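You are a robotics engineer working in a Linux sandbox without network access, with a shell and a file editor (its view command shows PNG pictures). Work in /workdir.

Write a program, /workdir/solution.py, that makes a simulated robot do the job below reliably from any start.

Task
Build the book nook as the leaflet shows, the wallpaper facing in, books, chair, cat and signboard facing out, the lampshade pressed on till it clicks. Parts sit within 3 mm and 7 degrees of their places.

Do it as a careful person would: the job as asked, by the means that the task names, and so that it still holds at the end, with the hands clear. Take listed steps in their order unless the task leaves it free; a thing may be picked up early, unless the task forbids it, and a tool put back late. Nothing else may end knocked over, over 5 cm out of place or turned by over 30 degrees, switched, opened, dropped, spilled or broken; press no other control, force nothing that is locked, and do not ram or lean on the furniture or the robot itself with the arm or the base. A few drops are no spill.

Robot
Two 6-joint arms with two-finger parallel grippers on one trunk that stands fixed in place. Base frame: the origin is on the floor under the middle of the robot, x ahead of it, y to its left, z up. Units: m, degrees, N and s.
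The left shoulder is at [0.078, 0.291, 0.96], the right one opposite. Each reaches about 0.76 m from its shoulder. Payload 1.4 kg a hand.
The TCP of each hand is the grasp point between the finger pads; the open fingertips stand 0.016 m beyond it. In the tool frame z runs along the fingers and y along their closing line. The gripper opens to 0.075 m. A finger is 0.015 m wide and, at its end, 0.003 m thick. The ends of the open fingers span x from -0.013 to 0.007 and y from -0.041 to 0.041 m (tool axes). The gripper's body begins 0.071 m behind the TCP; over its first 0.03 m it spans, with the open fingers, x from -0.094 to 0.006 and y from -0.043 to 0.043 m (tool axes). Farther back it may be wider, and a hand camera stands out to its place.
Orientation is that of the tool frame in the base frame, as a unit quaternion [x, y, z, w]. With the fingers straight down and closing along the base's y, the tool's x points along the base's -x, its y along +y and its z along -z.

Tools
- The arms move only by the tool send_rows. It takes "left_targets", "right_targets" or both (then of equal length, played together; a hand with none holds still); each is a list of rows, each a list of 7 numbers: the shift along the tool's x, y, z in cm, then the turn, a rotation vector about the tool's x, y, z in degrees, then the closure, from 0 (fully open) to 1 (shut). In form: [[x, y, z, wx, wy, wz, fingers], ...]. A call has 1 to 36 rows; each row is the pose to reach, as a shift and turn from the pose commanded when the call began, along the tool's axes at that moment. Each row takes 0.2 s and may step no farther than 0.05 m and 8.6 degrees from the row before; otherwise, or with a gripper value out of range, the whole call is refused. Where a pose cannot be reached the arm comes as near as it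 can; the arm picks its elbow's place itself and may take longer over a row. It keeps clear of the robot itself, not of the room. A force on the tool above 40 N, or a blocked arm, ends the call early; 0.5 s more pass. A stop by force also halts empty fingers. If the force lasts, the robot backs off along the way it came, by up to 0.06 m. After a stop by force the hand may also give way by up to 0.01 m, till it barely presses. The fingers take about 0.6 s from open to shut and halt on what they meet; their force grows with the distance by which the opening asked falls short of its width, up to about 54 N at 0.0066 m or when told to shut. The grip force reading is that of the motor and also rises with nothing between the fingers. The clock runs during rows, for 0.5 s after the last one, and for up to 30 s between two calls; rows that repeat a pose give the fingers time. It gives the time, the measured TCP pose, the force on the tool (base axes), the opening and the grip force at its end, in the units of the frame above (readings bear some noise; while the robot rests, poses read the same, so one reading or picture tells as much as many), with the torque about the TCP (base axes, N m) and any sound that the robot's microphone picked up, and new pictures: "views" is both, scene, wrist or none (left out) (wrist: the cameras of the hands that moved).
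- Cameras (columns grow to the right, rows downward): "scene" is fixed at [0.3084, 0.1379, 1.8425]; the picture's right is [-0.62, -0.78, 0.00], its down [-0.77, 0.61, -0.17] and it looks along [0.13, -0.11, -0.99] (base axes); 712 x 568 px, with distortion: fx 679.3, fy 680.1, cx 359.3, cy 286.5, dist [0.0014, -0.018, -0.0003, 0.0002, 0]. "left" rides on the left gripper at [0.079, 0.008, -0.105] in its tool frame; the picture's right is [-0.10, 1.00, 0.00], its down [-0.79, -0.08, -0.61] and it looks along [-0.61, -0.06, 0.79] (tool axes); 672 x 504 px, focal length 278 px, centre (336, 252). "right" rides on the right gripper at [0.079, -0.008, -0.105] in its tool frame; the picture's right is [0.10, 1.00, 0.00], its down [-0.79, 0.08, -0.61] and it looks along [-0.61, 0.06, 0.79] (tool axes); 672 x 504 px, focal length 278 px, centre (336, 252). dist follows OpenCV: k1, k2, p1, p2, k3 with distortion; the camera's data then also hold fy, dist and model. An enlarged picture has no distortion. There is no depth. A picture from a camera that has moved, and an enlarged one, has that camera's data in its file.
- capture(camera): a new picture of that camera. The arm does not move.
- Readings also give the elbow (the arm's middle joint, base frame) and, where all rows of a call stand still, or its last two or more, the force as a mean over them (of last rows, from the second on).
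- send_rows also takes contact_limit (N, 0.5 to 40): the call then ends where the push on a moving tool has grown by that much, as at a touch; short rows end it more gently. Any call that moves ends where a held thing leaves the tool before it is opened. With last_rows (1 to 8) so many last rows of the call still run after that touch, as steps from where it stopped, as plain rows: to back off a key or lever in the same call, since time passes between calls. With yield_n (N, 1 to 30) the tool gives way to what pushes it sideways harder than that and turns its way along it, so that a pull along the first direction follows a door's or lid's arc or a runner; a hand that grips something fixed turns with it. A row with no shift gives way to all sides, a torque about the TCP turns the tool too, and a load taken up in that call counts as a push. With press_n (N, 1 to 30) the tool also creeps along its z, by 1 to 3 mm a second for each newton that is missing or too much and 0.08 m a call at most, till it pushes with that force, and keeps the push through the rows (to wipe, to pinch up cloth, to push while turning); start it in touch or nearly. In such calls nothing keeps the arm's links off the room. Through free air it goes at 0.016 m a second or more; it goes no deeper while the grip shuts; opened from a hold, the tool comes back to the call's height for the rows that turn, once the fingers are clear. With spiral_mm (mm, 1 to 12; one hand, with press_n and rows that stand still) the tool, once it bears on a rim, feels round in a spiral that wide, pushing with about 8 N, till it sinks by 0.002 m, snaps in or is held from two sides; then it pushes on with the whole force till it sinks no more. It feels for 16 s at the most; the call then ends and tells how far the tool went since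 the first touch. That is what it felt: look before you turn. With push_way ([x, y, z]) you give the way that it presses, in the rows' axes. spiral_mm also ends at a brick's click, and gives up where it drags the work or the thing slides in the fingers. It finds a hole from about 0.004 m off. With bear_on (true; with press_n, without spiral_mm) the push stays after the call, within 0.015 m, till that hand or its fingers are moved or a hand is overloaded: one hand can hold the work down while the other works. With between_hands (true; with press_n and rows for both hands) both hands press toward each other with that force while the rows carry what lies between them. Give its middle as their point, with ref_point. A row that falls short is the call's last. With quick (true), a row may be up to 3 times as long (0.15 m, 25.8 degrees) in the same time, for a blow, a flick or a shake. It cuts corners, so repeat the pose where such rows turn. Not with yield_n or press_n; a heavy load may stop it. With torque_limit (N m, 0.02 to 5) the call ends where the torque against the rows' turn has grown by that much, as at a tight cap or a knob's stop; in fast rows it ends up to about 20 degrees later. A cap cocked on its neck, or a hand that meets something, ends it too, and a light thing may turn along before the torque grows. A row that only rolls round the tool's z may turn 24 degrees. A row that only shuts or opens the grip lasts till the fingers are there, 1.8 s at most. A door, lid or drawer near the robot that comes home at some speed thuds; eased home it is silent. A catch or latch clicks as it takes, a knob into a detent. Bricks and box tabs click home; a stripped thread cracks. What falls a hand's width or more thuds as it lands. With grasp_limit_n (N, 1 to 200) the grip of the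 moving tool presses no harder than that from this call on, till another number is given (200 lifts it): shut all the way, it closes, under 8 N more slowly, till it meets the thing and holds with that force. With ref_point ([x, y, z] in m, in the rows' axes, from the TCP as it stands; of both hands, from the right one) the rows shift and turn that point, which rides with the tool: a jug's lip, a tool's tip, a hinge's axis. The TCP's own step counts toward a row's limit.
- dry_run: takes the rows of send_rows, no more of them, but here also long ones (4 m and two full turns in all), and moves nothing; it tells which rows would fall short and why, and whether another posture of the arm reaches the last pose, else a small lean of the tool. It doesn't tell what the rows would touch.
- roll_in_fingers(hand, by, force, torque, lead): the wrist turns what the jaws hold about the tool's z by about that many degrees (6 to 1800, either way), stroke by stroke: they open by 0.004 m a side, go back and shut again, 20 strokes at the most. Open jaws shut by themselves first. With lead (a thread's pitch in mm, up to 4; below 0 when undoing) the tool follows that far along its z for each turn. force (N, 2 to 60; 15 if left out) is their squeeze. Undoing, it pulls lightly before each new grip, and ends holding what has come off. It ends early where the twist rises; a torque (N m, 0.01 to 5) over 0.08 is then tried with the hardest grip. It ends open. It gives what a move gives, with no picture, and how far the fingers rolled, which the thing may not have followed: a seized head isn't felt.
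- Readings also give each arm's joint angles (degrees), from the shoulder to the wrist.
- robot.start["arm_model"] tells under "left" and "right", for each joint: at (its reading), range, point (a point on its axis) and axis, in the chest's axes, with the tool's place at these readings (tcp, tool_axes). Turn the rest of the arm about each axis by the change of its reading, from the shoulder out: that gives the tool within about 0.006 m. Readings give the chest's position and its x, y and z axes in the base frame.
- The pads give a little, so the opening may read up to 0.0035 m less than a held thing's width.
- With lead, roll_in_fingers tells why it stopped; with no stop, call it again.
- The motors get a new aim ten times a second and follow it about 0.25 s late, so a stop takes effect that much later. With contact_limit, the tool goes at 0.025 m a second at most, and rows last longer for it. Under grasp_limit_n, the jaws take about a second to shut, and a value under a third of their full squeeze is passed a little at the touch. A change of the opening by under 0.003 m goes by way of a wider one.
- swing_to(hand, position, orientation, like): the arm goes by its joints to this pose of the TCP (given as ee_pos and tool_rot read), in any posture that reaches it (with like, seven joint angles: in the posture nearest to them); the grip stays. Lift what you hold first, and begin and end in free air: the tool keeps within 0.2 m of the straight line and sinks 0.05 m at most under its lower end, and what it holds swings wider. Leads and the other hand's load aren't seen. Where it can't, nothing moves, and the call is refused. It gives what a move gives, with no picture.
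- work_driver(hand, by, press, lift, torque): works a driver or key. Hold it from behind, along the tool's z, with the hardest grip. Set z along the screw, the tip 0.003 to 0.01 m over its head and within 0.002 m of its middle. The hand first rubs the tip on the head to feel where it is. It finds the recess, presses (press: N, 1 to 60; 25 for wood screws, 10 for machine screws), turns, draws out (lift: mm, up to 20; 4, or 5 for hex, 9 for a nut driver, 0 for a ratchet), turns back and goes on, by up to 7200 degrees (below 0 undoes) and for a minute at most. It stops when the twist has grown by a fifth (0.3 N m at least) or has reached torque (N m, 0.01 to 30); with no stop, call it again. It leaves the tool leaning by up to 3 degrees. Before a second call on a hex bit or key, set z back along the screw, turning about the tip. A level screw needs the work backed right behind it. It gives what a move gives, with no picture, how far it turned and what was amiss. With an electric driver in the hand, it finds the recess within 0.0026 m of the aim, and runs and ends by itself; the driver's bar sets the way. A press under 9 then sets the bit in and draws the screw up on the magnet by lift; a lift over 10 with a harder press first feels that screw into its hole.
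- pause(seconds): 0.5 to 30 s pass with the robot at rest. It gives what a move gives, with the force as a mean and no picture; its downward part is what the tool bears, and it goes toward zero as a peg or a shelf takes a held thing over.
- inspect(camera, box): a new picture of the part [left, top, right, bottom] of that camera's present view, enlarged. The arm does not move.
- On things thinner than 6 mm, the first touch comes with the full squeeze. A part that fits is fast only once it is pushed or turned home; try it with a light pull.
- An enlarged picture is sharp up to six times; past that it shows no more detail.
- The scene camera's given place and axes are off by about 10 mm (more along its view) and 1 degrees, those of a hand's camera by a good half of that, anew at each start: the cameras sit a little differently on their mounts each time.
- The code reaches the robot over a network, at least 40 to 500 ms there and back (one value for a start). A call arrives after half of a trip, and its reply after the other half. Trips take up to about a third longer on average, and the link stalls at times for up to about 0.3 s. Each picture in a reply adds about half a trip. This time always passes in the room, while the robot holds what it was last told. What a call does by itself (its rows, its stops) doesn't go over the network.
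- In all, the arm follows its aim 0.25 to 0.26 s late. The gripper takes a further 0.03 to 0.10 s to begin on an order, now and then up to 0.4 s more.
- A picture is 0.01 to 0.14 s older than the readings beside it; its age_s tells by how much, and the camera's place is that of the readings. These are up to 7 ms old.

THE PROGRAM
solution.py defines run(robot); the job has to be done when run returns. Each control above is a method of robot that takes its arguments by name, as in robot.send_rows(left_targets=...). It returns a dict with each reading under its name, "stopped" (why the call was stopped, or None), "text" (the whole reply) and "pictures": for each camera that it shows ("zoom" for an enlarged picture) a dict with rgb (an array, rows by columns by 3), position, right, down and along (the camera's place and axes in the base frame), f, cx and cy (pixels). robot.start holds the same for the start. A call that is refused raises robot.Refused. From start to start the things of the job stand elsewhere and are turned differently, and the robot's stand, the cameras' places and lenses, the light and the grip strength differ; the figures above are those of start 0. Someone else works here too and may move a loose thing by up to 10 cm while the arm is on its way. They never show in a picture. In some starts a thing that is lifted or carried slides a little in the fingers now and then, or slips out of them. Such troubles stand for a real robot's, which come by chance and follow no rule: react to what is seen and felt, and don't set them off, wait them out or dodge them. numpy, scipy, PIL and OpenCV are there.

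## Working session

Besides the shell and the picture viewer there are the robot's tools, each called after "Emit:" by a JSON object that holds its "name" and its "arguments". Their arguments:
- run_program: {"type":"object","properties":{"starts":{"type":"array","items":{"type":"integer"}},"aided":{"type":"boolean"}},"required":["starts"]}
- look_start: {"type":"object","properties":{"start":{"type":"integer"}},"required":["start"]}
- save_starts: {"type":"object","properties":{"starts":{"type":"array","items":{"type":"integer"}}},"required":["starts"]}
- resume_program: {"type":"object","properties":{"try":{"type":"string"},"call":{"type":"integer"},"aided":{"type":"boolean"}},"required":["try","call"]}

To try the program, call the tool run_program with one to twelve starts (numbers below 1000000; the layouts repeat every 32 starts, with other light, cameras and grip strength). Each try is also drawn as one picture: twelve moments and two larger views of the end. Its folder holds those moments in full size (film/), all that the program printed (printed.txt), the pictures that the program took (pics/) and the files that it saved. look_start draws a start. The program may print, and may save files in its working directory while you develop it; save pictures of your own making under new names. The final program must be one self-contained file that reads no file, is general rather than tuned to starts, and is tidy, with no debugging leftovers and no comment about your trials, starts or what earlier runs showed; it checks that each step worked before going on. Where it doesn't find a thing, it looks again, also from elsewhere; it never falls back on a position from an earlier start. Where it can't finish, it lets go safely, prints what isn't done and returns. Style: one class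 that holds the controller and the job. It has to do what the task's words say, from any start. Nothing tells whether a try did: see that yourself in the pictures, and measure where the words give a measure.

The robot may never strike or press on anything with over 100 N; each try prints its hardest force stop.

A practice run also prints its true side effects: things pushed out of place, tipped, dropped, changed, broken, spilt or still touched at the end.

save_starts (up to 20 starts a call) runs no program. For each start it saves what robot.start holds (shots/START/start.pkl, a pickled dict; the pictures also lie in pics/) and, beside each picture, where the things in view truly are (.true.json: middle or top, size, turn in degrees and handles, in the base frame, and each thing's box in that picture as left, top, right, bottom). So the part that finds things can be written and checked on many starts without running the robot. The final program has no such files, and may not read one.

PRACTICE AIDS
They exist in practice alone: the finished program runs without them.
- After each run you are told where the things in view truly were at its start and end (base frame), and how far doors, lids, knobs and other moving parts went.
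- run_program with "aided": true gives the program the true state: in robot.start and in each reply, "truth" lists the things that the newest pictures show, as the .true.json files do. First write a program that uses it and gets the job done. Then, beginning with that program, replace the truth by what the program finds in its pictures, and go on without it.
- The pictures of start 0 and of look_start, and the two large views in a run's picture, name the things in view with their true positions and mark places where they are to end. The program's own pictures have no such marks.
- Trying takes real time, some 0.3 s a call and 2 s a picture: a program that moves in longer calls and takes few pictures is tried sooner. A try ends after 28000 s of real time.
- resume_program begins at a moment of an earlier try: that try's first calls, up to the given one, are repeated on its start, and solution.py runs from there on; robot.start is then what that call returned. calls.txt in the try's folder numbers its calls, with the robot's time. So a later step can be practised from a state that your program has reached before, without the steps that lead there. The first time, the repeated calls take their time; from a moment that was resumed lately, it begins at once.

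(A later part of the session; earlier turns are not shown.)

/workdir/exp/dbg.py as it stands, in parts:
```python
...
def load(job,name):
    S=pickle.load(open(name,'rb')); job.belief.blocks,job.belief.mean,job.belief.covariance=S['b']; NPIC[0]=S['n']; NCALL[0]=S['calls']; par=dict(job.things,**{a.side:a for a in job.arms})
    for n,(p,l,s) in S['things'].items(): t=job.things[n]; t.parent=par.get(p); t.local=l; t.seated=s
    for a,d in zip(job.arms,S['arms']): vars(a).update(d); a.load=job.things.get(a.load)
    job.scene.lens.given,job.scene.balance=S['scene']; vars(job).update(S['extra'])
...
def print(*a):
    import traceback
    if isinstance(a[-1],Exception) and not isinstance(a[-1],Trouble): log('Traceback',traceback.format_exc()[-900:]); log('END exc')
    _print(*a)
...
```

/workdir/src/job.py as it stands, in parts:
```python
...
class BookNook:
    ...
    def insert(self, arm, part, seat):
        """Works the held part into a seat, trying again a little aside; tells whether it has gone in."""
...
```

```bash
cd /workdir; cat tmp/t13.py tmp/st.py tmp/ed.py mk.sh; grep -n "def outline_of_mat" -A45 src/eyes.py; cat exp/dbg.py
```

```text
exec(open('/workdir/tmp/st.py').read())
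job=state('039',101,'s0110.pkl' if __import__('os').path.exists('/workdir/runs/039_start101/s0110.pkl') else 'last.pkl'); plan(job); print(xyz(job.site),xyz(job.floor.pose))
im=cv2.imread('/workdir/tmp/a.png'); px=lambda p:np.int32(np.c_[(0.8-p[:,1])*1000-100,(0.95-p[:,0])*1000-100])
cv2.polylines(im,[px(footprint(Body(job.floor.shape,job.site)))],True,(0,0,255),2); cv2.imwrite('/workdir/tmp/a.png',im)
for t in job.in_lane(job.site): print(t.name,xyz(t.pose),job.take_cost(t),job.choose_spot(t)[0],len(job.spots(t)[0]),job.hindrance(t))
exec(open('/workdir/tmp/new.py').read())
class FR(Fake):
    Refused=KeyError
def state(run,st,name):
    job=BookNook(FR(32)); S=pickle.load(open(f'/workdir/runs/{run}_start{st}/{name}','rb'))
    job.belief.blocks,job.belief.mean,job.belief.covariance=S['b']; par=dict(job.things,**{a.side:a for a in job.arms})
    for n,(p,l,s) in S['things'].items(): t=job.things[n]; t.parent=par.get(p); t.local=l; t.seated=s
    for a,d in zip(job.arms,S['arms']): vars(a).update(d); a.load=job.things.get(a.load)
    job.scene.lens.given,job.scene.balance=S['scene']; vars(job).update(S['extra']); return job
def xyz(T): return np.r_[T[:3,3]*1e3,yaw_of(T)/RAD]
def plan(job,path='/workdir/tmp/a.png'):
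    im=np.full((900,1500,3),255,np.uint8); px=lambda p:np.int32(np.c_[(0.8-p[:,1])*1000,(0.95-p[:,0])*1000])
    cv2.polylines(im,[px(job.mat)],True,(0,160,0))
    for t in job.things.values():
        if t.known:
            o=px(footprint(t.body)); cv2.polylines(im,[o],True,(0,0,0) if not t.seated else (200,0,0))
            if t.kind.symmetry==1: cv2.line(im,*map(tuple,px(apply(t.pose,[(0,0,0),(0,t.shape.low[1]-.008,0)])).tolist()),(255,0,255))
            if not t.seated and not t.parent: cv2.putText(im,t.name,tuple(int(v) for v in o.mean(0)),0,.4,(0,0,200))
    for a in job.arms: cv2.circle(im,tuple(int(v) for v in px(a.base[None])[0]),680,(200,200,200))
    im=im[100:720,100:1300]; cv2.imwrite(path,im); return im
def table(job,p,costs):
    k=p.kind; n=len(LEANS)
    with np.printoptions(precision=1,linewidth=200):
        for a in (0,1):
            for g in range(0,len(k.holds),n):
                if np.isfinite(costs[a,g:g+n]).any(): print('   ','LR'[a],k.grips[g].point[0],k.grips[g].heading,k.grips[g].skew,costs[a,g:g+n])
def sub(path,a,b,cnt=1):
    path='/workdir/'+path; s=open(path).read(); assert s.count(a)>=1,(path,a); open(path,'w').write(s.replace(a,b) if cnt==0 else s.replace(a,b,cnt))
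def between(path,a,b,new):
    path='/workdir/'+path; s=open(path).read(); i=s.index(a); j=s.index(b,i) if b else len(s); open(path,'w').write(s[:i]+new+s[j:])
J,A,R,K,Y,V,B='src/job.py','src/arm.py','src/room.py','src/kit.py','src/eyes.py','src/vision.py','src/belief.py'
#!/bin/bash
cat src/geom.py src/vision.py src/kit.py src/belief.py src/arm.py $(ls src/room.py src/eyes.py src/plan.py src/job.py 2>/dev/null) $(for e in "$@"; do echo exp/$e.py; done) > solution.py; python3 -m py_compile solution.py; date
160:def outline_of_mat(view):
161-    """Corners of the mat, as far as the view shows it."""
162-    mat = np.uint8(likeness(logs(view.smooth) + view.balance, MAT, 0.06, (0,)) > 0.4)
163-    _, labels, stats, _ = cv2.connectedComponentsWithStats(cv2.morphologyEx(mat, cv2.MORPH_OPEN, np.ones((5, 5))))
164-    areas = stats[1:, cv2.CC_STAT_AREA]
165-    pixels = np.argwhere(np.isin(labels, 1 + np.flatnonzero(areas > 0.08 * areas.max())))[:, ::-1]
166-    return view.on_level(cv2.convexHull(np.float32(pixels))[:, 0], TABLE_Z)[:, :2]
167-
168-
169-def bounds(outline):
170-    return rectangle(*(outline.min(0) + outline.max(0)) / 2, *np.ptp(outline, axis=0))
171-
172-
173-def inside(outline, points):
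174-    """How far points lie inside a convex outline, seen from above."""
175-    planes = ConvexHull(outline).equations
176-    return -(points[..., :2] @ planes[:, :2].T + planes[:, 2]).max(-1)
177-
178-
179-def books_in_front(view, shelf):
180-    """Whether the books are at a shelf's -y, judged by the long side that the view shows."""
181-    side = np.sign(apply(inv(shelf), view.eye)[1])
182-    points = np.stack(np.meshgrid(np.linspace(-22, 22, 60), side * 9.95, np.linspace(10, 22, 7)), -1)[0] * MM
183-    level = logs(view.sample(view.project(apply(shelf, points))))
184-    pattern = np.median(np.abs(level[3:] - level[:-3]).mean((0, 2)))
185-    return (pattern > 0.1) == (side < 0)

import time, pickle, sys; SENDS=open('sends.pkl','wb')
LOG=open('log.txt','w'); FITS=open('fits.pkl','wb')
SC=np.array([1e3,1e3,1e3,1/RAD,1/RAD,1/RAD]); J=[None]
def log(*a):
    LOG.write(' '.join(np.array2string(x,precision=1 if np.abs(x).max()>.5 else 2,suppress_small=True,max_line_width=200) if isinstance(x,np.ndarray) else f'{x:.3g}' if isinstance(x,float) else str(x) for x in a)+'\n'); LOG.flush()
NPIC=[0]; NCALL=[0]
CLOCK=[0]; LAST=[None]
def clock(job=None): return round(CLOCK[0])
class Counted:
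    def __init__(s,r): s.r=r; s.start=r.start; s.Refused=r.Refused
    def __getattr__(s,n):
        def f(**k):
            NCALL[0]+=1; r=getattr(s.r,n)(**k); s.last=r
            if 'clock' in r and n!='inspect': CLOCK[0]=r['clock']; LAST[0]=r
            extra=[l for l in r.get('text','').split('\n') if not l.startswith(('left_','right_','left joints','right joints','chest','clock','stops so far','picture','zoom','Picture'))and l.strip()]
            if n!='inspect' and (extra or r.get('stopped')): log('      call',NCALL[0],r.get('stopped'),str(extra)[:300])
            return r
        return f
def patch(name):
    def deco(f):
        old=getattr(BookNook,name); setattr(BookNook,name,lambda *a,**k:f(old,*a,**k))
    return deco
@patch('__init__')
def _(old,self,robot): J[0]=self; old(self,Counted(robot))
@patch('picture')
def _(old,self,eye,*a,**k):
    v=old(self,eye,*a,**k); NPIC[0]+=1; v.n=NPIC[0]; v.call=NCALL[0]; v.drawn={}; return v
def draw(view,name,f):
    if f.count>12:
        view.drawn[name]=visible_edges(view,[Body(b.shape,f.motion@b.pose) for b in f.bodies],f.others,900)[1]
    im=(255*(view.rgb[:,:,::-1]/255)**0.75).astype(np.uint8)
    for i,px in enumerate(view.drawn.values()):
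        for u in np.round(px).astype(int): im[u[1],u[0]]=[(255,255,0),(255,0,255),(0,255,255),(0,255,0)][i%4]
    cv2.imwrite(f'p{view.n:03d}.jpg',im,[1,88])
@patch('fit')
def _(old,self,eye,view,thing,*a,**k):
    t=time.process_time(); f=old(self,eye,view,thing,*a,**k)
    log(f'      fit p{view.n} {eye.side[0]} {thing.name} {f.support:.2f} n{f.count} d',f.vector*SC,'sd',np.sqrt(np.diag(f.covariance))*SC,f'{time.process_time()-t:.1f}s')
    if thing.name not in view.drawn: draw(view,thing.name,f)
    return f
@patch('accept')
def _(old,self,eye,view,thing,f,*a):
    draw(view,thing.name,f); lo=thing.loosen; thing.loosen=lambda m:(np.any(m) and log('      SLID',thing.name),lo(m))
    old(self,eye,view,thing,f,*a); del thing.loosen
    pickle.dump(dict(n=view.n,call=view.call,name=thing.name,eye=getattr(eye,'side','scene'),cam=eye.camera,pose=thing.pose,held=isinstance(thing.parent,Arm),support=f.support,balance=view.balance,
       hand=(eye.pose,eye.gap) if isinstance(eye,Arm) else None,others=[(b.name,b.pose) for b in f.others if b.name]),FITS); FITS.flush()
def told(name,show):
    @patch(name)
    def _(old,self,*a,**k):
        log(f'{"  "*DEPTH[0]}> {name}',*show(*a),f't{clock()} c{NCALL[0]} cpu{time.process_time():.0f}'); DEPTH[0]+=1
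        try: return old(self,*a,**k)
        finally: DEPTH[0]-=1
DEPTH=[0]
def xyz(T): return np.r_[T[:3,3]*1e3,yaw_of(T)/RAD]
for n_,s_ in dict(survey=lambda:(),review=lambda:(),calibrate=lambda a:(a.side,),examine=lambda p:(p.name,),explore=lambda m,v:([t.name for t in m],),
    take=lambda a,t,k:(a.side,t.name,'lean',LEANS[k%len(LEANS)],'head',t.kind.grips[k].heading,'skew',t.kind.grips[k].skew,xyz(t.pose)),
    mount=lambda a,p:(p.name,'gap',a.gap*1e3,'in hand',to_vector(inv(turn(1,math.pi))@p.relative)*SC),set_down=lambda a,s,c:(xyz(s[0]),len(s)),slide=lambda b,h,g:(b.name,xyz(b.pose),xyz(g)),let_go=lambda a,p:(),right=lambda w:(w.leaning*1e3,)).items(): told(n_,s_)
@patch('recognise')
def _(old,self,eye,view,thing,*a,**k):
    r=old(self,eye,view,thing,*a,**k); log('    recognise',thing.name,float(r[0]),xyz(r[1])); return r
def miss(job,part):
    M=inv(job.seat(part))@part.pose; M=M@min(part.kind.turns,key=lambda T:abs(yaw_of(M@T))); return to_vector(M)*SC
@patch('look')
def _(old,self,arm,part):
    before=miss(self,part); r=old(self,arm,part); log('    look',f'p{NPIC[0]}',part.name,'before',before,'after',miss(self,part),'' if r else 'UNSEEN'); return r
@patch('watch')
def _(old,self,part):
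    before=miss(self,part); old(self,part); log('    WATCH',f'p{NPIC[0]}',part.name,'before',before,'after',miss(self,part))
_books=books_in_front
def books_in_front(view,shelf):
    side = np.sign(apply(inv(shelf), view.eye)[1])
    points = np.stack(np.meshgrid(np.linspace(-22, 22, 60), side * 9.95, np.linspace(10, 22, 7)), -1)[0] * MM
    level = logs(view.sample(view.project(apply(shelf, points))))
    log('    books p%d'%view.n,float(np.median(np.abs(level[3:] - level[:-3]).mean((0, 2)))),side); return _books(view,shelf)
def save(job,name):
    S=dict(b=(job.belief.blocks,job.belief.mean,job.belief.covariance),n=NPIC[0],calls=NCALL[0],
      things={n:(getattr(t.parent,'name',getattr(t.parent,'side',None)),t.local,t.seated) for n,t in job.things.items()},
      arms=[dict({k:v for k,v in vars(a).items() if k not in('robot','belief','reply','lens','load')},load=a.load.name if a.load else None) for a in job.arms],
      scene=(job.scene.lens.given,job.scene.balance),extra={k:v for k,v in vars(job).items() if k not in('robot','belief','arms','scene','things','floor','parts','rack','shade','setbacks','lost','ghosts')},
      layout=dict(mat=job.mat,poses={t.name:t.pose for t in job.things.values() if t.known}))
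    pickle.dump(S,open(name,'wb'))
def load(job,name):
    S=pickle.load(open(name,'rb')); job.belief.blocks,job.belief.mean,job.belief.covariance=S['b']; NPIC[0]=S['n']; NCALL[0]=S['calls']; par=dict(job.things,**{a.side:a for a in job.arms})
    for n,(p,l,s) in S['things'].items(): t=job.things[n]; t.parent=par.get(p); t.local=l; t.seated=s
    for a,d in zip(job.arms,S['arms']): vars(a).update(d); a.load=job.things.get(a.load)
    job.scene.lens.given,job.scene.balance=S['scene']; vars(job).update(S['extra'])
@patch('step')
def _(old,self):
    save(self,f's{NCALL[0]:04d}.pkl'); return old(self)
def calib(job):
    for arm in job.arms:
        b=job.belief[arm.side+' joints']; log(arm.side,'offsets',b[:6]/RAD,'sag',b[6:9]*100,'backlash',b[9:12]/RAD,'eye',job.belief[arm.side+' eye']*SC,'lag',arm.lag/RAD,'fric',arm.friction/RAD)
@patch('send')
def _(old,job,self,aims,*a,**k):
    q0,a0,lag,fr=self.angles,self.solve(self.aim)[0],self.lag,self.friction
    try: old(job,self,aims,*a,**k)
    finally:
        pickle.dump(dict(side=self.side,call=NCALL[0],q0=q0,a0=a0,aims=self.solve(np.array(aims))[0],q=self.angles,lag=lag,fr=fr,load=getattr(self.load,'name',None),by=sys._getframe(3).f_code.co_name,F=LAST[0][self.side+'_force'],coarse=self.own_angles(LAST[0][self.side+'_joint angles']),gap=self.gap),SENDS); SENDS.flush()
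_tr=Trouble.__init__
def _t(self,text,lost=None): log('!! TROUBLE',text,f't{clock()} c{NCALL[0]} p{NPIC[0]}'); _tr(self,text,lost)
Trouble.__init__=_t
@patch('get_to_know')
def _(old,self):
    old(self); log('get_to_know ok'); calib(self); save(self,'end.pkl')
@patch('approve')
def _(old,self,arm,part):
    try: old(self,arm,part)
    finally:
        if part.known: log('    APPROVE',f'p{NPIC[0]}',part.name,part.seated,miss(self,part))
_print=print
def print(*a):
    import traceback
    if isinstance(a[-1],Exception) and not isinstance(a[-1],Trouble): log('Traceback',traceback.format_exc()[-900:]); log('END exc')
    _print(*a)
_run=run
def run(robot):
    import traceback
    try: _run(robot)
    except Exception: log('Traceback',traceback.format_exc()[-700:]); print(traceback.format_exc()[-80:])
    job=J[0]; save(job,'last.pkl'); log('END',f't{clock()} c{NCALL[0]} p{NPIC[0]} cpu{time.process_time():.0f} rss{__import__("resource").getrusage(0).ru_maxrss//1024}',[p.name for p in job.parts if not p.seated]); print('seated',sum(p.seated for p in job.parts))
```

```bash
cd /workdir; timeout 200 python3 tmp/t13.py; grep -n "TROUBLE\|^>" runs/039_start101/log.txt | head -30; sed -n 60,160p src/eyes.py; ls runs/039_start101 | head -20; ls runs/039_start101/pics | head
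```

```text
[390.    45.   754.93 -88.82] [520.55  30.55 754.89 -88.78]
back beam [354.21 -21.21 740.05  81.49] 0.1343427648869074 inf 0 None
1:> survey t12 c4 cpu1
170:> calibrate left t12 c33 cpu29
176:> calibrate right t77 c44 cpu31
183:> review t126 c61 cpu32
269:> examine armchair t126 c67 cpu39
281:> examine blue shelf t141 c69 cpu40
289:> examine green shelf t148 c71 cpu40
296:> examine red shelf t169 c76 cpu41
303:> examine teapot t174 c78 cpu41
331:!! TROUBLE the teapot is not where it was t194 c82 p54
332:> review t198 c83 cpu43
425:> examine teapot t218 c92 cpu50
453:> take left front beam lean 15 head 180 skew 0 [412.1  30.5 740.   91.4] t224 c94 cpu58
457:> set_down [550. 400. 740.   0.] 5 t256 c103 cpu58
461:!! TROUBLE there is no room for the floor plate t270 c110 p67
462:> review t273 c111 cpu59
464:!! TROUBLE there is no room for the floor plate t279 c113 p68
465:> review t279 c113 cpu60
467:!! TROUBLE there is no room for the floor plate t279 c114 p69
468:> review t279 c114 cpu61
470:!! TROUBLE there is no room for the floor plate t279 c115 p70
471:> review t279 c115 cpu62
473:!! TROUBLE there is no room for the floor plate t279 c116 p71
474:> review t279 c116 cpu62
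476:!! TROUBLE there is no room for the floor plate t279 c117 p72
477:> review t279 c117 cpu63
479:!! TROUBLE there is no room for the floor plate t279 c118 p73
480:> review t279 c118 cpu64
482:!! TROUBLE there is no room for the floor plate t279 c119 p74
              + (np.maximum(np.abs(bright - (r + g + b) / 3 + 0.2) - 0.55, 0) / 0.25) ** 2
              for r, g, b in [logs(np.add(paint, sheen)) for sheen in sheens]]
    return np.exp(-0.5 * np.min(misses, 0))


class Colours:
    """Judges by the colours in a view whether bodies stand at a place. What known bodies cover says nothing."""

    def __init__(self, view, known):
        self.view, self.level = view, logs(view.smooth) + view.balance
        self.mat = likeness(self.level, MAT, 0.055, (0,))
        covered = np.zeros(self.mat.shape, np.uint8)
        for points in [apply(body.pose, solid.points) for body in known for solid in body.shape.solids]:
            if ((points - view.eye) @ view.pose[:3, 2]).max() > 0.02:
                outline = cv2.convexHull(np.int32(np.clip(view.project(points), -2e4, 2e4) + 0.5))
                cv2.fillConvexPoly(covered, outline, 1)
                cv2.polylines(covered, [outline], True, 1, 2)
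        self.open = np.pad(1 - covered[1:-1, 1:-1], 1).astype(np.float32)
        self.maps = {}

    def agreement(self, paint):
        """A map that is high where the view has this paint; a paint of -1 is the mat, and of 0 any other."""
        if paint not in self.maps:
            like = likeness(self.level, paint) if paint[0] > 0 else 0.6
            self.maps[paint] = (self.open * (self.mat if paint[0] < 0 else (1 - self.mat) * like)).ravel()
        return self.maps[paint]

    def cells(self, points, motions):
        """The numbers of the pixels that show each point after each motion."""
        view = self.view
        rows = np.float32((inv(view.pose) @ motions)[:, :3].transpose(1, 0, 2)).reshape(-1, 4)
        *sides, depth = rows.dot(np.float32(np.c_[points, np.ones(len(points))].T)).reshape(3, len(motions), -1)
        column, row = (np.clip(side / np.maximum(depth, 1e-3) * f + centre + 0.5, 0, size - 1).astype(np.int32)
                       for side, f, centre, size in zip(sides, view.f.tolist(), view.centre.tolist(), view.size.tolist()))
        return row * int(view.size[0]) + column

    def template(self, bodies, count):
        """Points on the bodies as the view would show them, with their paints, and on a rim of mat around them."""
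        points = np.concatenate([apply(body.pose, body.shape.points) for body in bodies])
        rim = 3 * MM + 0.04 * np.ptp(points, axis=0).max()
        pixels = self.view.project(np.concatenate([points + rim * way for way in np.r_[np.eye(3), -np.eye(3)]]))
        pixels = np.clip(pixels, -self.view.size, 2 * self.view.size)
        area = max(cv2.contourArea(cv2.convexHull(np.float32(pixels))), 1)
        ticks = [np.arange(a, b + 1, math.sqrt(area / (4 * count))) for a, b in zip(pixels.min(0), pixels.max(0))]
        rays = self.view.rays(np.stack(np.meshgrid(*ticks), -1).reshape(-1, 2))
        depth, paints, _ = cast(self.view.eye, rays, bodies)
        grown = cast(self.view.eye, rays, bodies, -rim)[0]
        inner, random = np.isfinite(depth), np.random.default_rng(0)
        paints, depth = np.where(inner[:, None], np.nan_to_num(paints), -1), np.where(inner, depth, grown)
        some = np.concatenate([random.permutation(np.flatnonzero(k))[:count] for k in (inner, np.isfinite(grown) & ~inner)])
        return self.view.eye + rays[some] * depth[some, None], paints[some]

    def scores(self, bodies, motions=np.eye(4)[None], count=130):
        """For each motion of the bodies: how well the view agrees with them, and the share of them in sight."""
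        points, paints = self.template(bodies, count)
        cells, inner = self.cells(points, motions), paints[:, 0] >= 0
        agreed, seen = np.zeros(cells.shape, np.float32), self.open.ravel()[cells]
        for paint in np.unique(paints, axis=0):
            same = (paints == paint).all(1)
            agreed[:, same] = self.agreement(tuple(paint))[cells[:, same]]
        body, rim = (agreed[:, k].sum(1) / (0.85 * seen[:, k].sum(1) + 0.15 * k.sum() + 1e-6) for k in (inner, ~inner))
        return body * (0.35 + 0.65 * rim), seen[:, inner].sum(1) / max(inner.sum(), 1)

    def align(self, bodies, at, covariance, tries=400, rounds=5):
        """The score and the pose, near this one, at which the view agrees best with bodies given around the origin."""
        random, mean, root = np.random.default_rng(0), np.zeros(6), np.linalg.cholesky(covariance)
        weigh = np.linalg.inv(root).T
        for _ in range(rounds):
            there, vectors = at @ from_vector(mean), mean + random.normal(size=(tries, 6)) @ root.T
            scores = self.scores([Body(body.shape, there @ body.pose) for body in bodies],
                                 at @ from_vectors(vectors) @ inv(there), 150)[0]
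            best = np.argsort(0.002 * np.square(vectors @ weigh).sum(1) - scores)[:tries // 16]
            mean, root = vectors[best].mean(0), np.linalg.cholesky(np.cov(vectors[best].T) + 0.2 * root @ root.T)
        return scores[best].mean(), at @ from_vector(mean)

    def search(self, bodies, symmetry, mat_outline):
        """The likeliest poses on the table, best first, for bodies that are given around the origin."""
        points = np.concatenate([apply(body.pose, body.shape.points) for body in bodies])
        size, z = np.ptp(points, axis=0)[:2], TABLE_Z - points[:, 2].min()
        pitch = 1.5 * MM + 0.05 * size.min()
        places = np.stack(np.meshgrid(np.arange(0.2, 0.85, pitch), np.arange(-0.65, 0.8, pitch), z), -1).reshape(-1, 3)
        places = places[self.view.inside(self.view.project(places)) & (inside(mat_outline, places) > 4 * MM + 0.2 * size.min())]
        if not len(places):
            return []
        core = [(x, y, points[:, 2].mean()) for x, y in itertools.product(np.linspace(-0.24, 0.24, 4) * size.min(), repeat=2)]
        filled = (self.open * (1 - self.mat)).ravel()[self.cells(core, from_vectors(places))].mean(1)
        places, rough, fine = places[filled >= min(0.3, filled.max())], [], []
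        middle, step = places.mean(0), 15 * RAD if size.max() < 0.1 else 10 * RAD
        for yaw in np.arange(0, 2 * math.pi / symmetry - 1e-6, step) if symmetry else [0]:
            there = [Body(body.shape, upright(*middle, yaw) @ body.pose) for body in bodies]
            scores = self.scores(there, from_vectors(places - middle), 150)[0]
            rough += [(scores[k], places[k], yaw) for k in np.argsort(-scores)[:100]]
        deviations = spread(1.5 * pitch / MM, 0.01, 0.01, 12 if symmetry else 0.01)
        while rough and len(fine) < 4:
            _, place, yaw = max(rough, key=lambda entry: entry[0])
            fine.append(self.align(bodies, upright(*place, yaw), np.diag(deviations ** 2)))
            rough = [entry for entry in rough if math.dist(entry[1], place) > 0.7 * size.min()]
        return sorted(fine, key=lambda entry: -entry[0])


def outline_of_mat(view):
calls.txt
end.pkl
film
film.png
fits.pkl
last.pkl
log.txt
p002.jpg
p003.jpg
p004.jpg
p005.jpg
p006.jpg
p007.jpg
p008.jpg
p009.jpg
p010.jpg
p011.jpg
p012.jpg
p013.jpg
p014.jpg
000_left.json
000_left.png
000_right.json
000_right.png
000_scene.json
000_scene.png
007_zoom.json
007_zoom.png
008_zoom.json
008_zoom.png
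```

View /workdir/tmp/a.png

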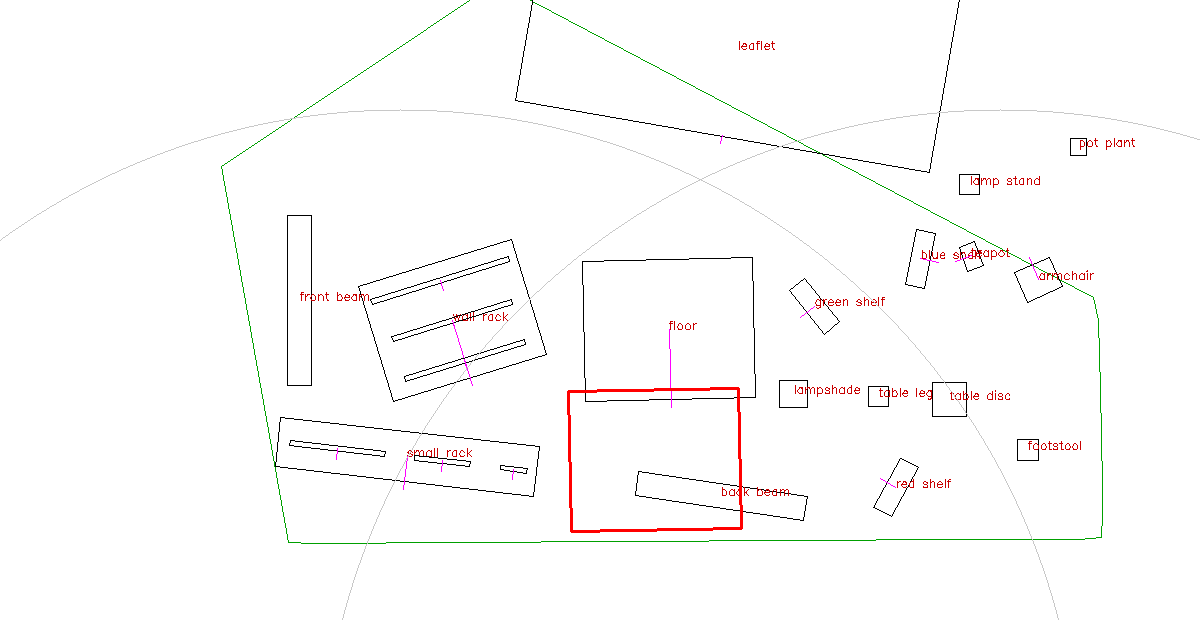

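```bash
cd /workdir; cat > tmp/t14.py <<'E'
import pickle,glob,numpy as np,cv2,sys
sys.path.insert(0,'/workdir')
exec(open('/workdir/tmp/st.py').read())
np.set_printoptions(precision=3,suppress=True,linewidth=200)
for f in sorted(glob.glob('/workdir/runs/03[789]_start*/end.pkl')):
    try: S=pickle.load(open(f,'rb'))
    except Exception as e: print(f,e); continue
    m=S['extra']['mat']; r=cv2.minAreaRect(np.float32(m))
    print(f.split('/')[3],m.min(0),m.max(0),np.array(r[1]),round(r[2],1),round(cv2.contourArea(np.float32(m)),3))
E
python3 tmp/t14.py
```

```text
037_start14 [ 0.291 -0.407] [0.995 0.797] [0.704 1.204] 0.1 0.821
037_start15 [ 0.299 -0.36 ] [1.008 0.709] [1.065 0.702] 89.4 0.687
037_start19 [ 0.296 -0.277] [1.014 0.931] [1.199 0.703] 88.9 0.794
037_start20 [ 0.291 -0.354] [1.    0.709] [0.71  1.063] 0.1 0.646
037_start49 [ 0.341 -0.431] [1.059 0.663] [1.085 0.699] 88.5 0.663
037_start64 [ 0.335 -0.303] [1.048 0.73 ] [0.7   1.034] 0.8 0.652
037_start68 [ 0.219 -0.353] [0.939 0.851] [0.699 1.2  ] 1.1 0.725
037_start70 [ 0.344 -0.271] [1.056 0.739] [1.002 0.701] 89.0 0.69
037_start71 [ 0.294 -0.402] [1.002 0.513] [0.7   0.916] 0.7 0.614
037_start72 [ 0.334 -0.322] [1.056 0.886] [1.2   0.705] 89.0 0.841
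037_start75 [ 0.349 -0.31 ] [1.052 0.701] [1.009 0.7  ] 89.8 0.587
038_start21 [ 0.249 -0.354] [0.954 0.851] [0.703 1.206] 0.4 0.669
038_start22 [ 0.276 -0.402] [0.996 0.752] [0.701 1.154] 1.2 0.678
038_start23 [ 0.254 -0.36 ] [0.955 0.842] [1.201 0.699] 89.9 0.739
038_start24 [ 0.251 -0.359] [0.953 0.841] [1.199 0.702] 89.9 0.811
038_start25 [ 0.244 -0.329] [0.967 0.886] [1.199 0.701] 88.5 0.785
038_start26 [ 0.231 -0.384] [0.939 0.832] [1.201 0.703] 88.1 0.746
038_start27 [ 0.288 -0.37 ] [1.003 0.837] [1.201 0.705] 89.3 0.838
038_start28 [ 0.29  -0.332] [1.023 0.745] [1.079 0.704] 88.4 0.72
038_start29 [ 0.238 -0.353] [0.949 0.856] [0.704 1.202] 0.7 0.839
038_start30 [ 0.24  -0.353] [0.949 0.853] [0.706 1.202] 0.5 0.779
038_start31 [ 0.343 -0.364] [1.053 0.677] [1.041 0.703] 89.5 0.641
039_start101 [ 0.307 -0.403] [0.867 0.479] [0.56 0.88] 0.3 0.357
039_start105 [ 0.289 -0.35 ] [1.006 0.662] [0.706 1.   ] 1.9 0.558
039_start106 [ 0.281 -0.422] [0.998 0.791] [1.216 0.714] 89.4 0.635
039_start108 [ 0.235 -0.352] [0.954 0.831] [0.699 1.181] 1.3 0.605
039_start109 [ 0.222 -0.297] [0.963 0.784] [0.701 1.08 ] 2.6 0.659
039_start78 [ 0.291 -0.409] [0.995 0.796] [0.701 1.203] 0.3 0.828
039_start81 [ 0.342 -0.432] [1.06  0.694] [1.116 0.7  ] 88.5 0.681
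039_start91 [ 0.289 -0.367] [1.002 0.779] [1.141 0.702] 89.3 0.756
039_start93 [ 0.241 -0.355] [0.949 0.847] [0.702 1.2  ] 0.4 0.833
039_start98 [ 0.34  -0.368] [1.051 0.734] [1.098 0.701] 89.1 0.673
```

View /workdir/runs/039_start101/pics/000_scene.png

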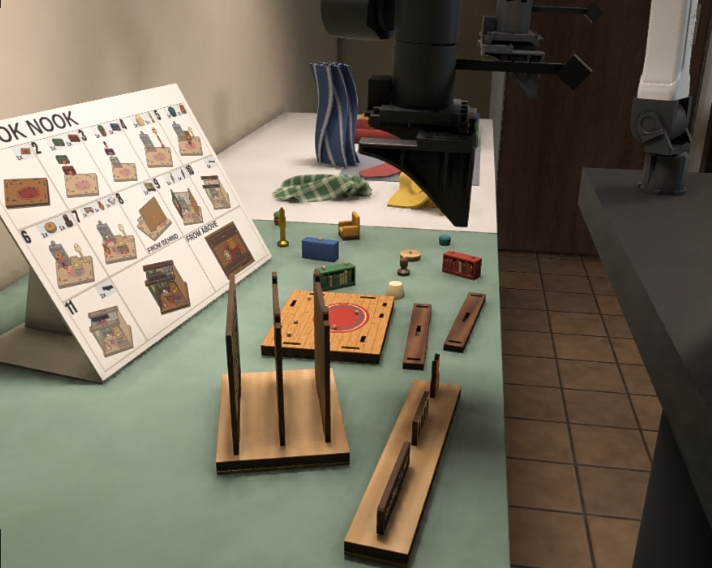

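```bash
cd /workdir; grep -n "take left cat\|take right cat" -A48 runs/039_start106/log.txt | cut -c1-170 | head -90; grep -n "def fence" -B2 -A14 src/arm.py; grep -n "^def around" -A10 src/room.py; grep -n "^MAT\b\|^MAT\|MAT =" src/*.py; grep -n "def rectangle" -A5 src/*.py; grep -n "def inside" -A4 src/vision.py; grep -n "def reach_costs" -A22 src/room.py; ls runs/039_start106/*.pkl | tail -14
```

```text
796:> take left cat lean 7.5 head 0 skew 0 [442.7 145.1 754.7 -79.7] t960 c450 cpu96
797-      fit p185 l small rack 0.98 n292 d [-1.4 -1.6 -2.1 -0.2  0.1  0. ] sd [1.9 1.7 1.2 0.3 0.2 0.3] 0.0s
798-      fit p185 l cat 0.97 n64 d [-0.1 -0.  -0.   0.1 -0.5 -0.1] sd [0.5 0.4 0.3 0.5 0.5 0.3] 0.0s
799-      fit p186 l small rack 0.98 n346 d [ 0.7 -0.1 -0.3 -0.1 -0.  -0. ] sd [0.8 0.8 0.6 0.2 0.2 0.2] 0.0s
800-      fit p186 l cat 0.99 n72 d [-0.02  0.05 -0.07 -0.05 -0.   -0.04] sd [0.35 0.26 0.29 0.3  0.4  0.27] 0.0s
801-      fit p187 l cat 0.68 n82 d [ 0.5  0.1  0.3  0.1 -1.8  0.2] sd [0.6 0.9 0.5 1.  0.7 0.9] 0.0s
802-      fit p187 l cat 0.67 n89 d [ 0.5  0.1  0.6  0.3 -2.2  0.1] sd [2.6 1.3 2.7 2.2 6.  3.7] 0.0s
803-      fit p187 l cat 0.78 n89 d [ -0.8  -0.9 -13.3   0.   -3.   -5.1] sd [2.6 1.3 6.1 2.2 6.  3.7] 0.0s
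804-> mount cat gap 4.5 in hand [ -3.2  -0.9 -48.1  -0.3   4.3  -5.1] t972 c457 cpu96
805-      fit p188 l floor 0.81 n468 d [-0.33 -0.2  -0.13  0.05  0.18 -0.27] sd [1.7 2.  1.7 0.2 0.3 0.3] 0.1s
806-      fit p188 l cat 0.53 n59 d [-0.1  0.1 -0.3 -0.2 -0.9  1.3] sd [0.7 0.3 1.1 0.4 0.4 1. ] 0.0s
807-      fit p188 l cat 0.66 n57 d [ 3.7  0.1  1.6 -0.6 -7.1  1.8] sd [4.  1.4 2.9 2.1 6.  3.7] 0.0s
808-      fit p188 l cat 0.64 n57 d [ 3.8  0.1  1.5 -0.6 -7.1  1.8] sd [4.  1.4 6.2 2.1 6.  3.7] 0.0s
809-    look p188 cat before [-0.7  0.4 26.9 -0.6  4.5 -0.1] after [ 4.2  0.6 27.3 -1.1 -2.9  2. ] 
810-      fit p189 l floor 0.81 n418 d [-0.35 -0.42  0.21  0.02  0.11 -0.01] sd [0.8 1.3 0.8 0.2 0.2 0.2] 0.1s
811-      fit p189 l cat 0.81 n67 d [-0.2  0.1  0.5  0.3  0.2 -0.2] sd [0.6 0.3 1.4 0.4 0.5 0.8] 0.0s
812-      fit p189 l cat 0.85 n70 d [-2.4  0.   1.8  0.2  2.2 -0.7] sd [4.  1.4 3.  2.1 6.  3.7] 0.0s
813-      fit p189 l cat 0.85 n68 d [-2.4  0.   1.8  0.2  2.2 -0.5] sd [4.  1.4 6.2 2.1 6.  3.7] 0.0s
814-    look p189 cat before [-0.5  0.6 14.8  5.8  0.7  0.1] after [-0.3  1.  14.8  6.1  0.8 -0.1] 
815-      fit p190 l floor 0.86 n391 d [ 0.  -0.7  0.8 -0.   0.  -0.1] sd [0.8 1.1 0.8 0.1 0.2 0.3] 0.1s
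816-      fit p190 l cat 0.75 n64 d [-0.04  0.03  0.24 -0.2  -0.21  0.34] sd [0.6 0.3 1.2 0.4 0.4 0.7] 0.0s
817-      fit p190 l cat 0.90 n54 d [ 5.7  0.7 -1.5  0.2 -6.4  2.5] sd [4.  1.4 2.9 2.1 6.  3.7] 0.0s
818-      fit p190 l cat 0.88 n56 d [ 5.7  0.7 -1.4  0.3 -6.4  2.5] sd [4.  1.4 6.2 2.1 6.  3.7] 0.0s
819-    look p190 cat before [-0.2 -8.6  4.7  5.2  0.1  1.7] after [ 4.9 -7.1  3.8  5.6 -6.3  3.9] 
820-      fit p191 l floor 0.80 n422 d [-3.1 -0.1 -2.   0.   0.8 -0.2] sd [1.3 1.5 1.4 0.2 0.3 0.3] 0.1s
821-      fit p191 l floor 0.80 n411 d [-3.1 -0.1 -2.   0.   0.9 -0.2] sd [4.2 4.3 1.4 0.2 0.3 2. ] 0.1s
822-      fit p191 l floor 0.80 n413 d [-3.1 -0.1 -2.  -0.   0.9 -0.2] sd [20.  20.1  1.4  0.2  0.3  6. ] 0.2s
823-      fit p191 l cat 0.84 n63 d [-0.5  0.   2.2  0.1  0.4  0.1] sd [0.5 0.4 1.4 0.4 0.5 1.3] 0.0s
824-      fit p191 l cat 0.87 n61 d [-0.7  0.1  2.7  0.1  0.2  0.7] sd [4.  1.4 3.  2.  6.  3.8] 0.0s
825-      fit p191 l cat 0.84 n63 d [-0.8  0.1  3.3  0.1  0.1  0.4] sd [4.  1.4 6.2 2.  6.  3.8] 0.0s
826-    look p191 cat before [-2.1  1.8 15.8  6.2  0.2 -0.2] after [ 0.8  1.7 18.3  6.2 -0.4  0.2] 
827-      fit p192 l floor 0.83 n353 d [ 2.9  0.   3.2  0.1 -0.4  0. ] sd [0.8 1.1 0.8 0.2 0.2 0.3] 0.1s
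828-      fit p192 l cat 0.82 n63 d [-0.6  0.   1.8 -0.   0.1 -0. ] sd [0.5 0.3 1.2 0.4 0.4 1.1] 0.0s
829-      fit p192 l cat 0.84 n63 d [-1.   0.2  3.3  0.2 -0.1  0.4] sd [3.9 1.4 2.9 2.  6.  3.8] 0.0s
830-      fit p192 l cat 0.88 n67 d [-0.6  0.3  2.2  0.2  0.1  0.8] sd [3.9 1.4 6.2 2.  6.  3.8] 0.0s
831-    look p192 cat before [ 1.2 -9.5  2.9  5.1  0.   2. ] after [-1.9 -9.6  1.   4.9  0.4  1.9] 
832-    WATCH p192 cat before [ 8.5 -8.5 14.   5.3 -1.7  1.9] after [ 8.5 -8.5 14.   5.3 -1.7  1.9]
833-      fit p193 l floor 0.81 n422 d [ 1.6  0.7  0.8 -0.  -0.1 -0.1] sd [0.6 1.  0.7 0.1 0.1 0.2] 0.1s
834-      fit p193 l cat 0.86 n62 d [-0.04  0.19  0.27  0.11  0.2   0.42] sd [0.4 0.3 1.1 0.3 0.4 0.9] 0.0s
835-      fit p193 l cat 0.82 n45 d [-0.3  0.3  1.2  0.1  0.1  1.5] sd [3.8 1.3 2.9 2.  6.  3.7] 0.0s
836-      fit p193 l cat 0.83 n47 d [-0.2  0.4  0.6  0.1  0.2  1.6] sd [3.8 1.3 6.2 2.  6.  3.7] 0.0s
837-    look p193 cat before [14.7  4.4 10.8  6.7 -2.8  0.1] after [13.4  3.8 10.1  6.8 -2.5  0.6] 
838-      fit p194 l floor 0.83 n421 d [-0.1  0.9  0.9  0.1  0.1 -0. ] sd [0.8 1.1 0.9 0.1 0.2 0.2] 0.1s
839-      fit p194 l cat 0.87 n63 d [-0.3  0.   0.9  0.   0.   0.2] sd [0.4 0.3 1.  0.3 0.4 0.8] 0.0s
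840-      fit p194 l cat 0.86 n64 d [-0.5  0.   1.2  0.   0.1  0.1] sd [3.8 1.3 2.8 2.  6.  3.7] 0.0s
841-      fit p194 l cat 0.87 n61 d [-0.7  0.2  1.9  0.2 -0.1  0.5] sd [3.8 1.3 6.1 2.  6.  3.7] 0.0s
842-    look p194 cat before [ 6.4  3.4 10.1  6.4 -1.1  0.2] after [ 6.4  2.5  9.6  6.4 -1.2  0.4] 
843-      fit p195 l floor 0.81 n419 d [ 0.9 -0.8  1.1 -0.  -0.1 -0.2] sd [0.8 1.1 0.9 0.1 0.2 0.2] 0.1s
844-      fit p195 l cat 0.82 n63 d [-0.14 -0.09  0.33 -0.07  0.14 -0.24] sd [0.4 0.2 1.  0.3 0.3 0.8] 0.0s
154-
155-    @property
156:    def fence(self):
157-        """A tall body around the whole arm and onward, seen from above."""
158-        out = turn(2, self.angles[0])[:3, :3]
159-        links = self.base + np.array([(x, y, 0) for x in (0, 0.9) for y in (-0.06, 0.06)]) @ out.T
160-        points = np.r_[links, apply(self.pose, np.r_[palm_cloud(0.03), finger_cloud(0.03)])][:, :2] / MM
161-        outline = points[ConvexHull(points).vertices]
162-        return Body(Shape([Solid([(x, y, z) for x, y in outline for z in (700, 1500)], UNKNOWN, False)]), np.eye(4))
163-
164-    def motor_angles(self, poses):
165-        """The readings at which the tool will truly have these poses, if it goes there from where it is."""
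166-        values, drift, slop = (self.belief[key] for key in self.keys)
167-        q = self.solve(shift(*-values[12:]) @ poses)[0]
168-        q = q - self.error(q - self.error(q))
169-        drift_kept, slop_kept = lasting(q - self.angles)
170-        q -= drift * drift_kept + slop * slop_kept
233:def around(at, xs, ys, angles):
234-    """Poses that are shifted and turned from this one, by millimetres and degrees."""
235-    return np.array([shift(x * MM, y * MM) @ at @ turn(2, angle * RAD) for x in xs for y in ys for angle in angles])
236-
237-
238-def footprint(*bodies):
239-    return cv2.convexHull(np.float32(np.concatenate([apply(body.pose, body.shape.corners)[:, :2] for body in bodies])))[:, 0]
240-
241-
242-def distance_between(one, two):
243-    """The widest gap along any side of two convex outlines; it is below 0 where they overlap."""
src/kit.py:7:MAT, OAK, BIRCH, CHAR, CUT = (125, 150, 120), (210, 155, 87), (215, 175, 118), (38, 30, 22), (85, 65, 50)
src/vision.py:42:def rectangle(x, y, width, height):
src/vision.py-43-    return np.array([(-1, -1), (1, -1), (1, 1), (-1, 1), (-1, -1)]) * (width / 2, height / 2) + (x, y)
src/vision.py-44-
src/vision.py-45-
src/vision.py-46-def ellipse(x, y, a, b):
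src/vision.py-47-    t = np.linspace(0, 2 * math.pi, 65)
147:    def inside(self, pixels, margin=3):
148-        return ((pixels > margin) & (pixels < self.size - 1 - margin)).all(-1)
149-
150-    def sample(self, pixels):
151-        p = pixels.astype(np.float32)
190:def reach_costs(arm, places, holds, path=LIFT):
191-    """How hard it is for an arm to take a thing at these places, and with these holds, through the poses of a path."""
192-    costs = []
193-    for step in path:
194-        q, joints, stretch = arm.solve(places @ step @ holds)
195-        costs.append(ramp(joints, 4 * RAD, 14 * RAD) + ramp(stretch, 3 * MM, 30 * MM)
196-                     + 0.3 * np.abs(q[..., 4]) + 0.15 * np.abs(q[..., 5]))
197-    return np.max(costs, 0)
198-
199-
200-def room_costs(arm, tools, gaps, others, *gripped):
201-    """How hard it is to have the hand at these poses, and by how much the fingers keep clear of the other bodies."""
202-    room, whole = Room(others), Room(others + list(gripped), TABLE_Z)
203-    fingers, palm = np.zeros(len(tools)), np.zeros(len(tools))
204-    for gap in np.unique(gaps):
205-        fingers[gaps == gap] = room.clearance(shift(z=4 * MM) @ tools[gaps == gap], finger_cloud(gap))
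206-        palm[gaps == gap] = whole.clearance(tools[gaps == gap], palm_cloud(gap))
207-    seen = room.in_sight((tools @ arm.mount)[:, :3, 3], tools[:, :3, 3])
208-    return 2 * ramp(fingers, 1.4 * MM, 9 * MM) + 1.5 * ramp(palm, 2.9 * MM, 14 * MM) + 2.0 * ~seen, fingers
209-
210-
211-def drag_costs(ways):
212-    """How hard it is to draw a rack these ways by a wall in it, which gives way to a pull along its length."""
runs/039_start106/s0335.pkl
runs/039_start106/s0358.pkl
runs/039_start106/s0378.pkl
runs/039_start106/s0411.pkl
runs/039_start106/s0450.pkl
runs/039_start106/s0561.pkl
runs/039_start106/s0694.pkl
runs/039_start106/s0716.pkl
runs/039_start106/s0819.pkl
runs/039_start106/s0827.pkl
runs/039_start106/s0915.pkl
runs/039_start106/s0995.pkl
runs/039_start106/s1071.pkl
runs/039_start106/sends.pkl
```

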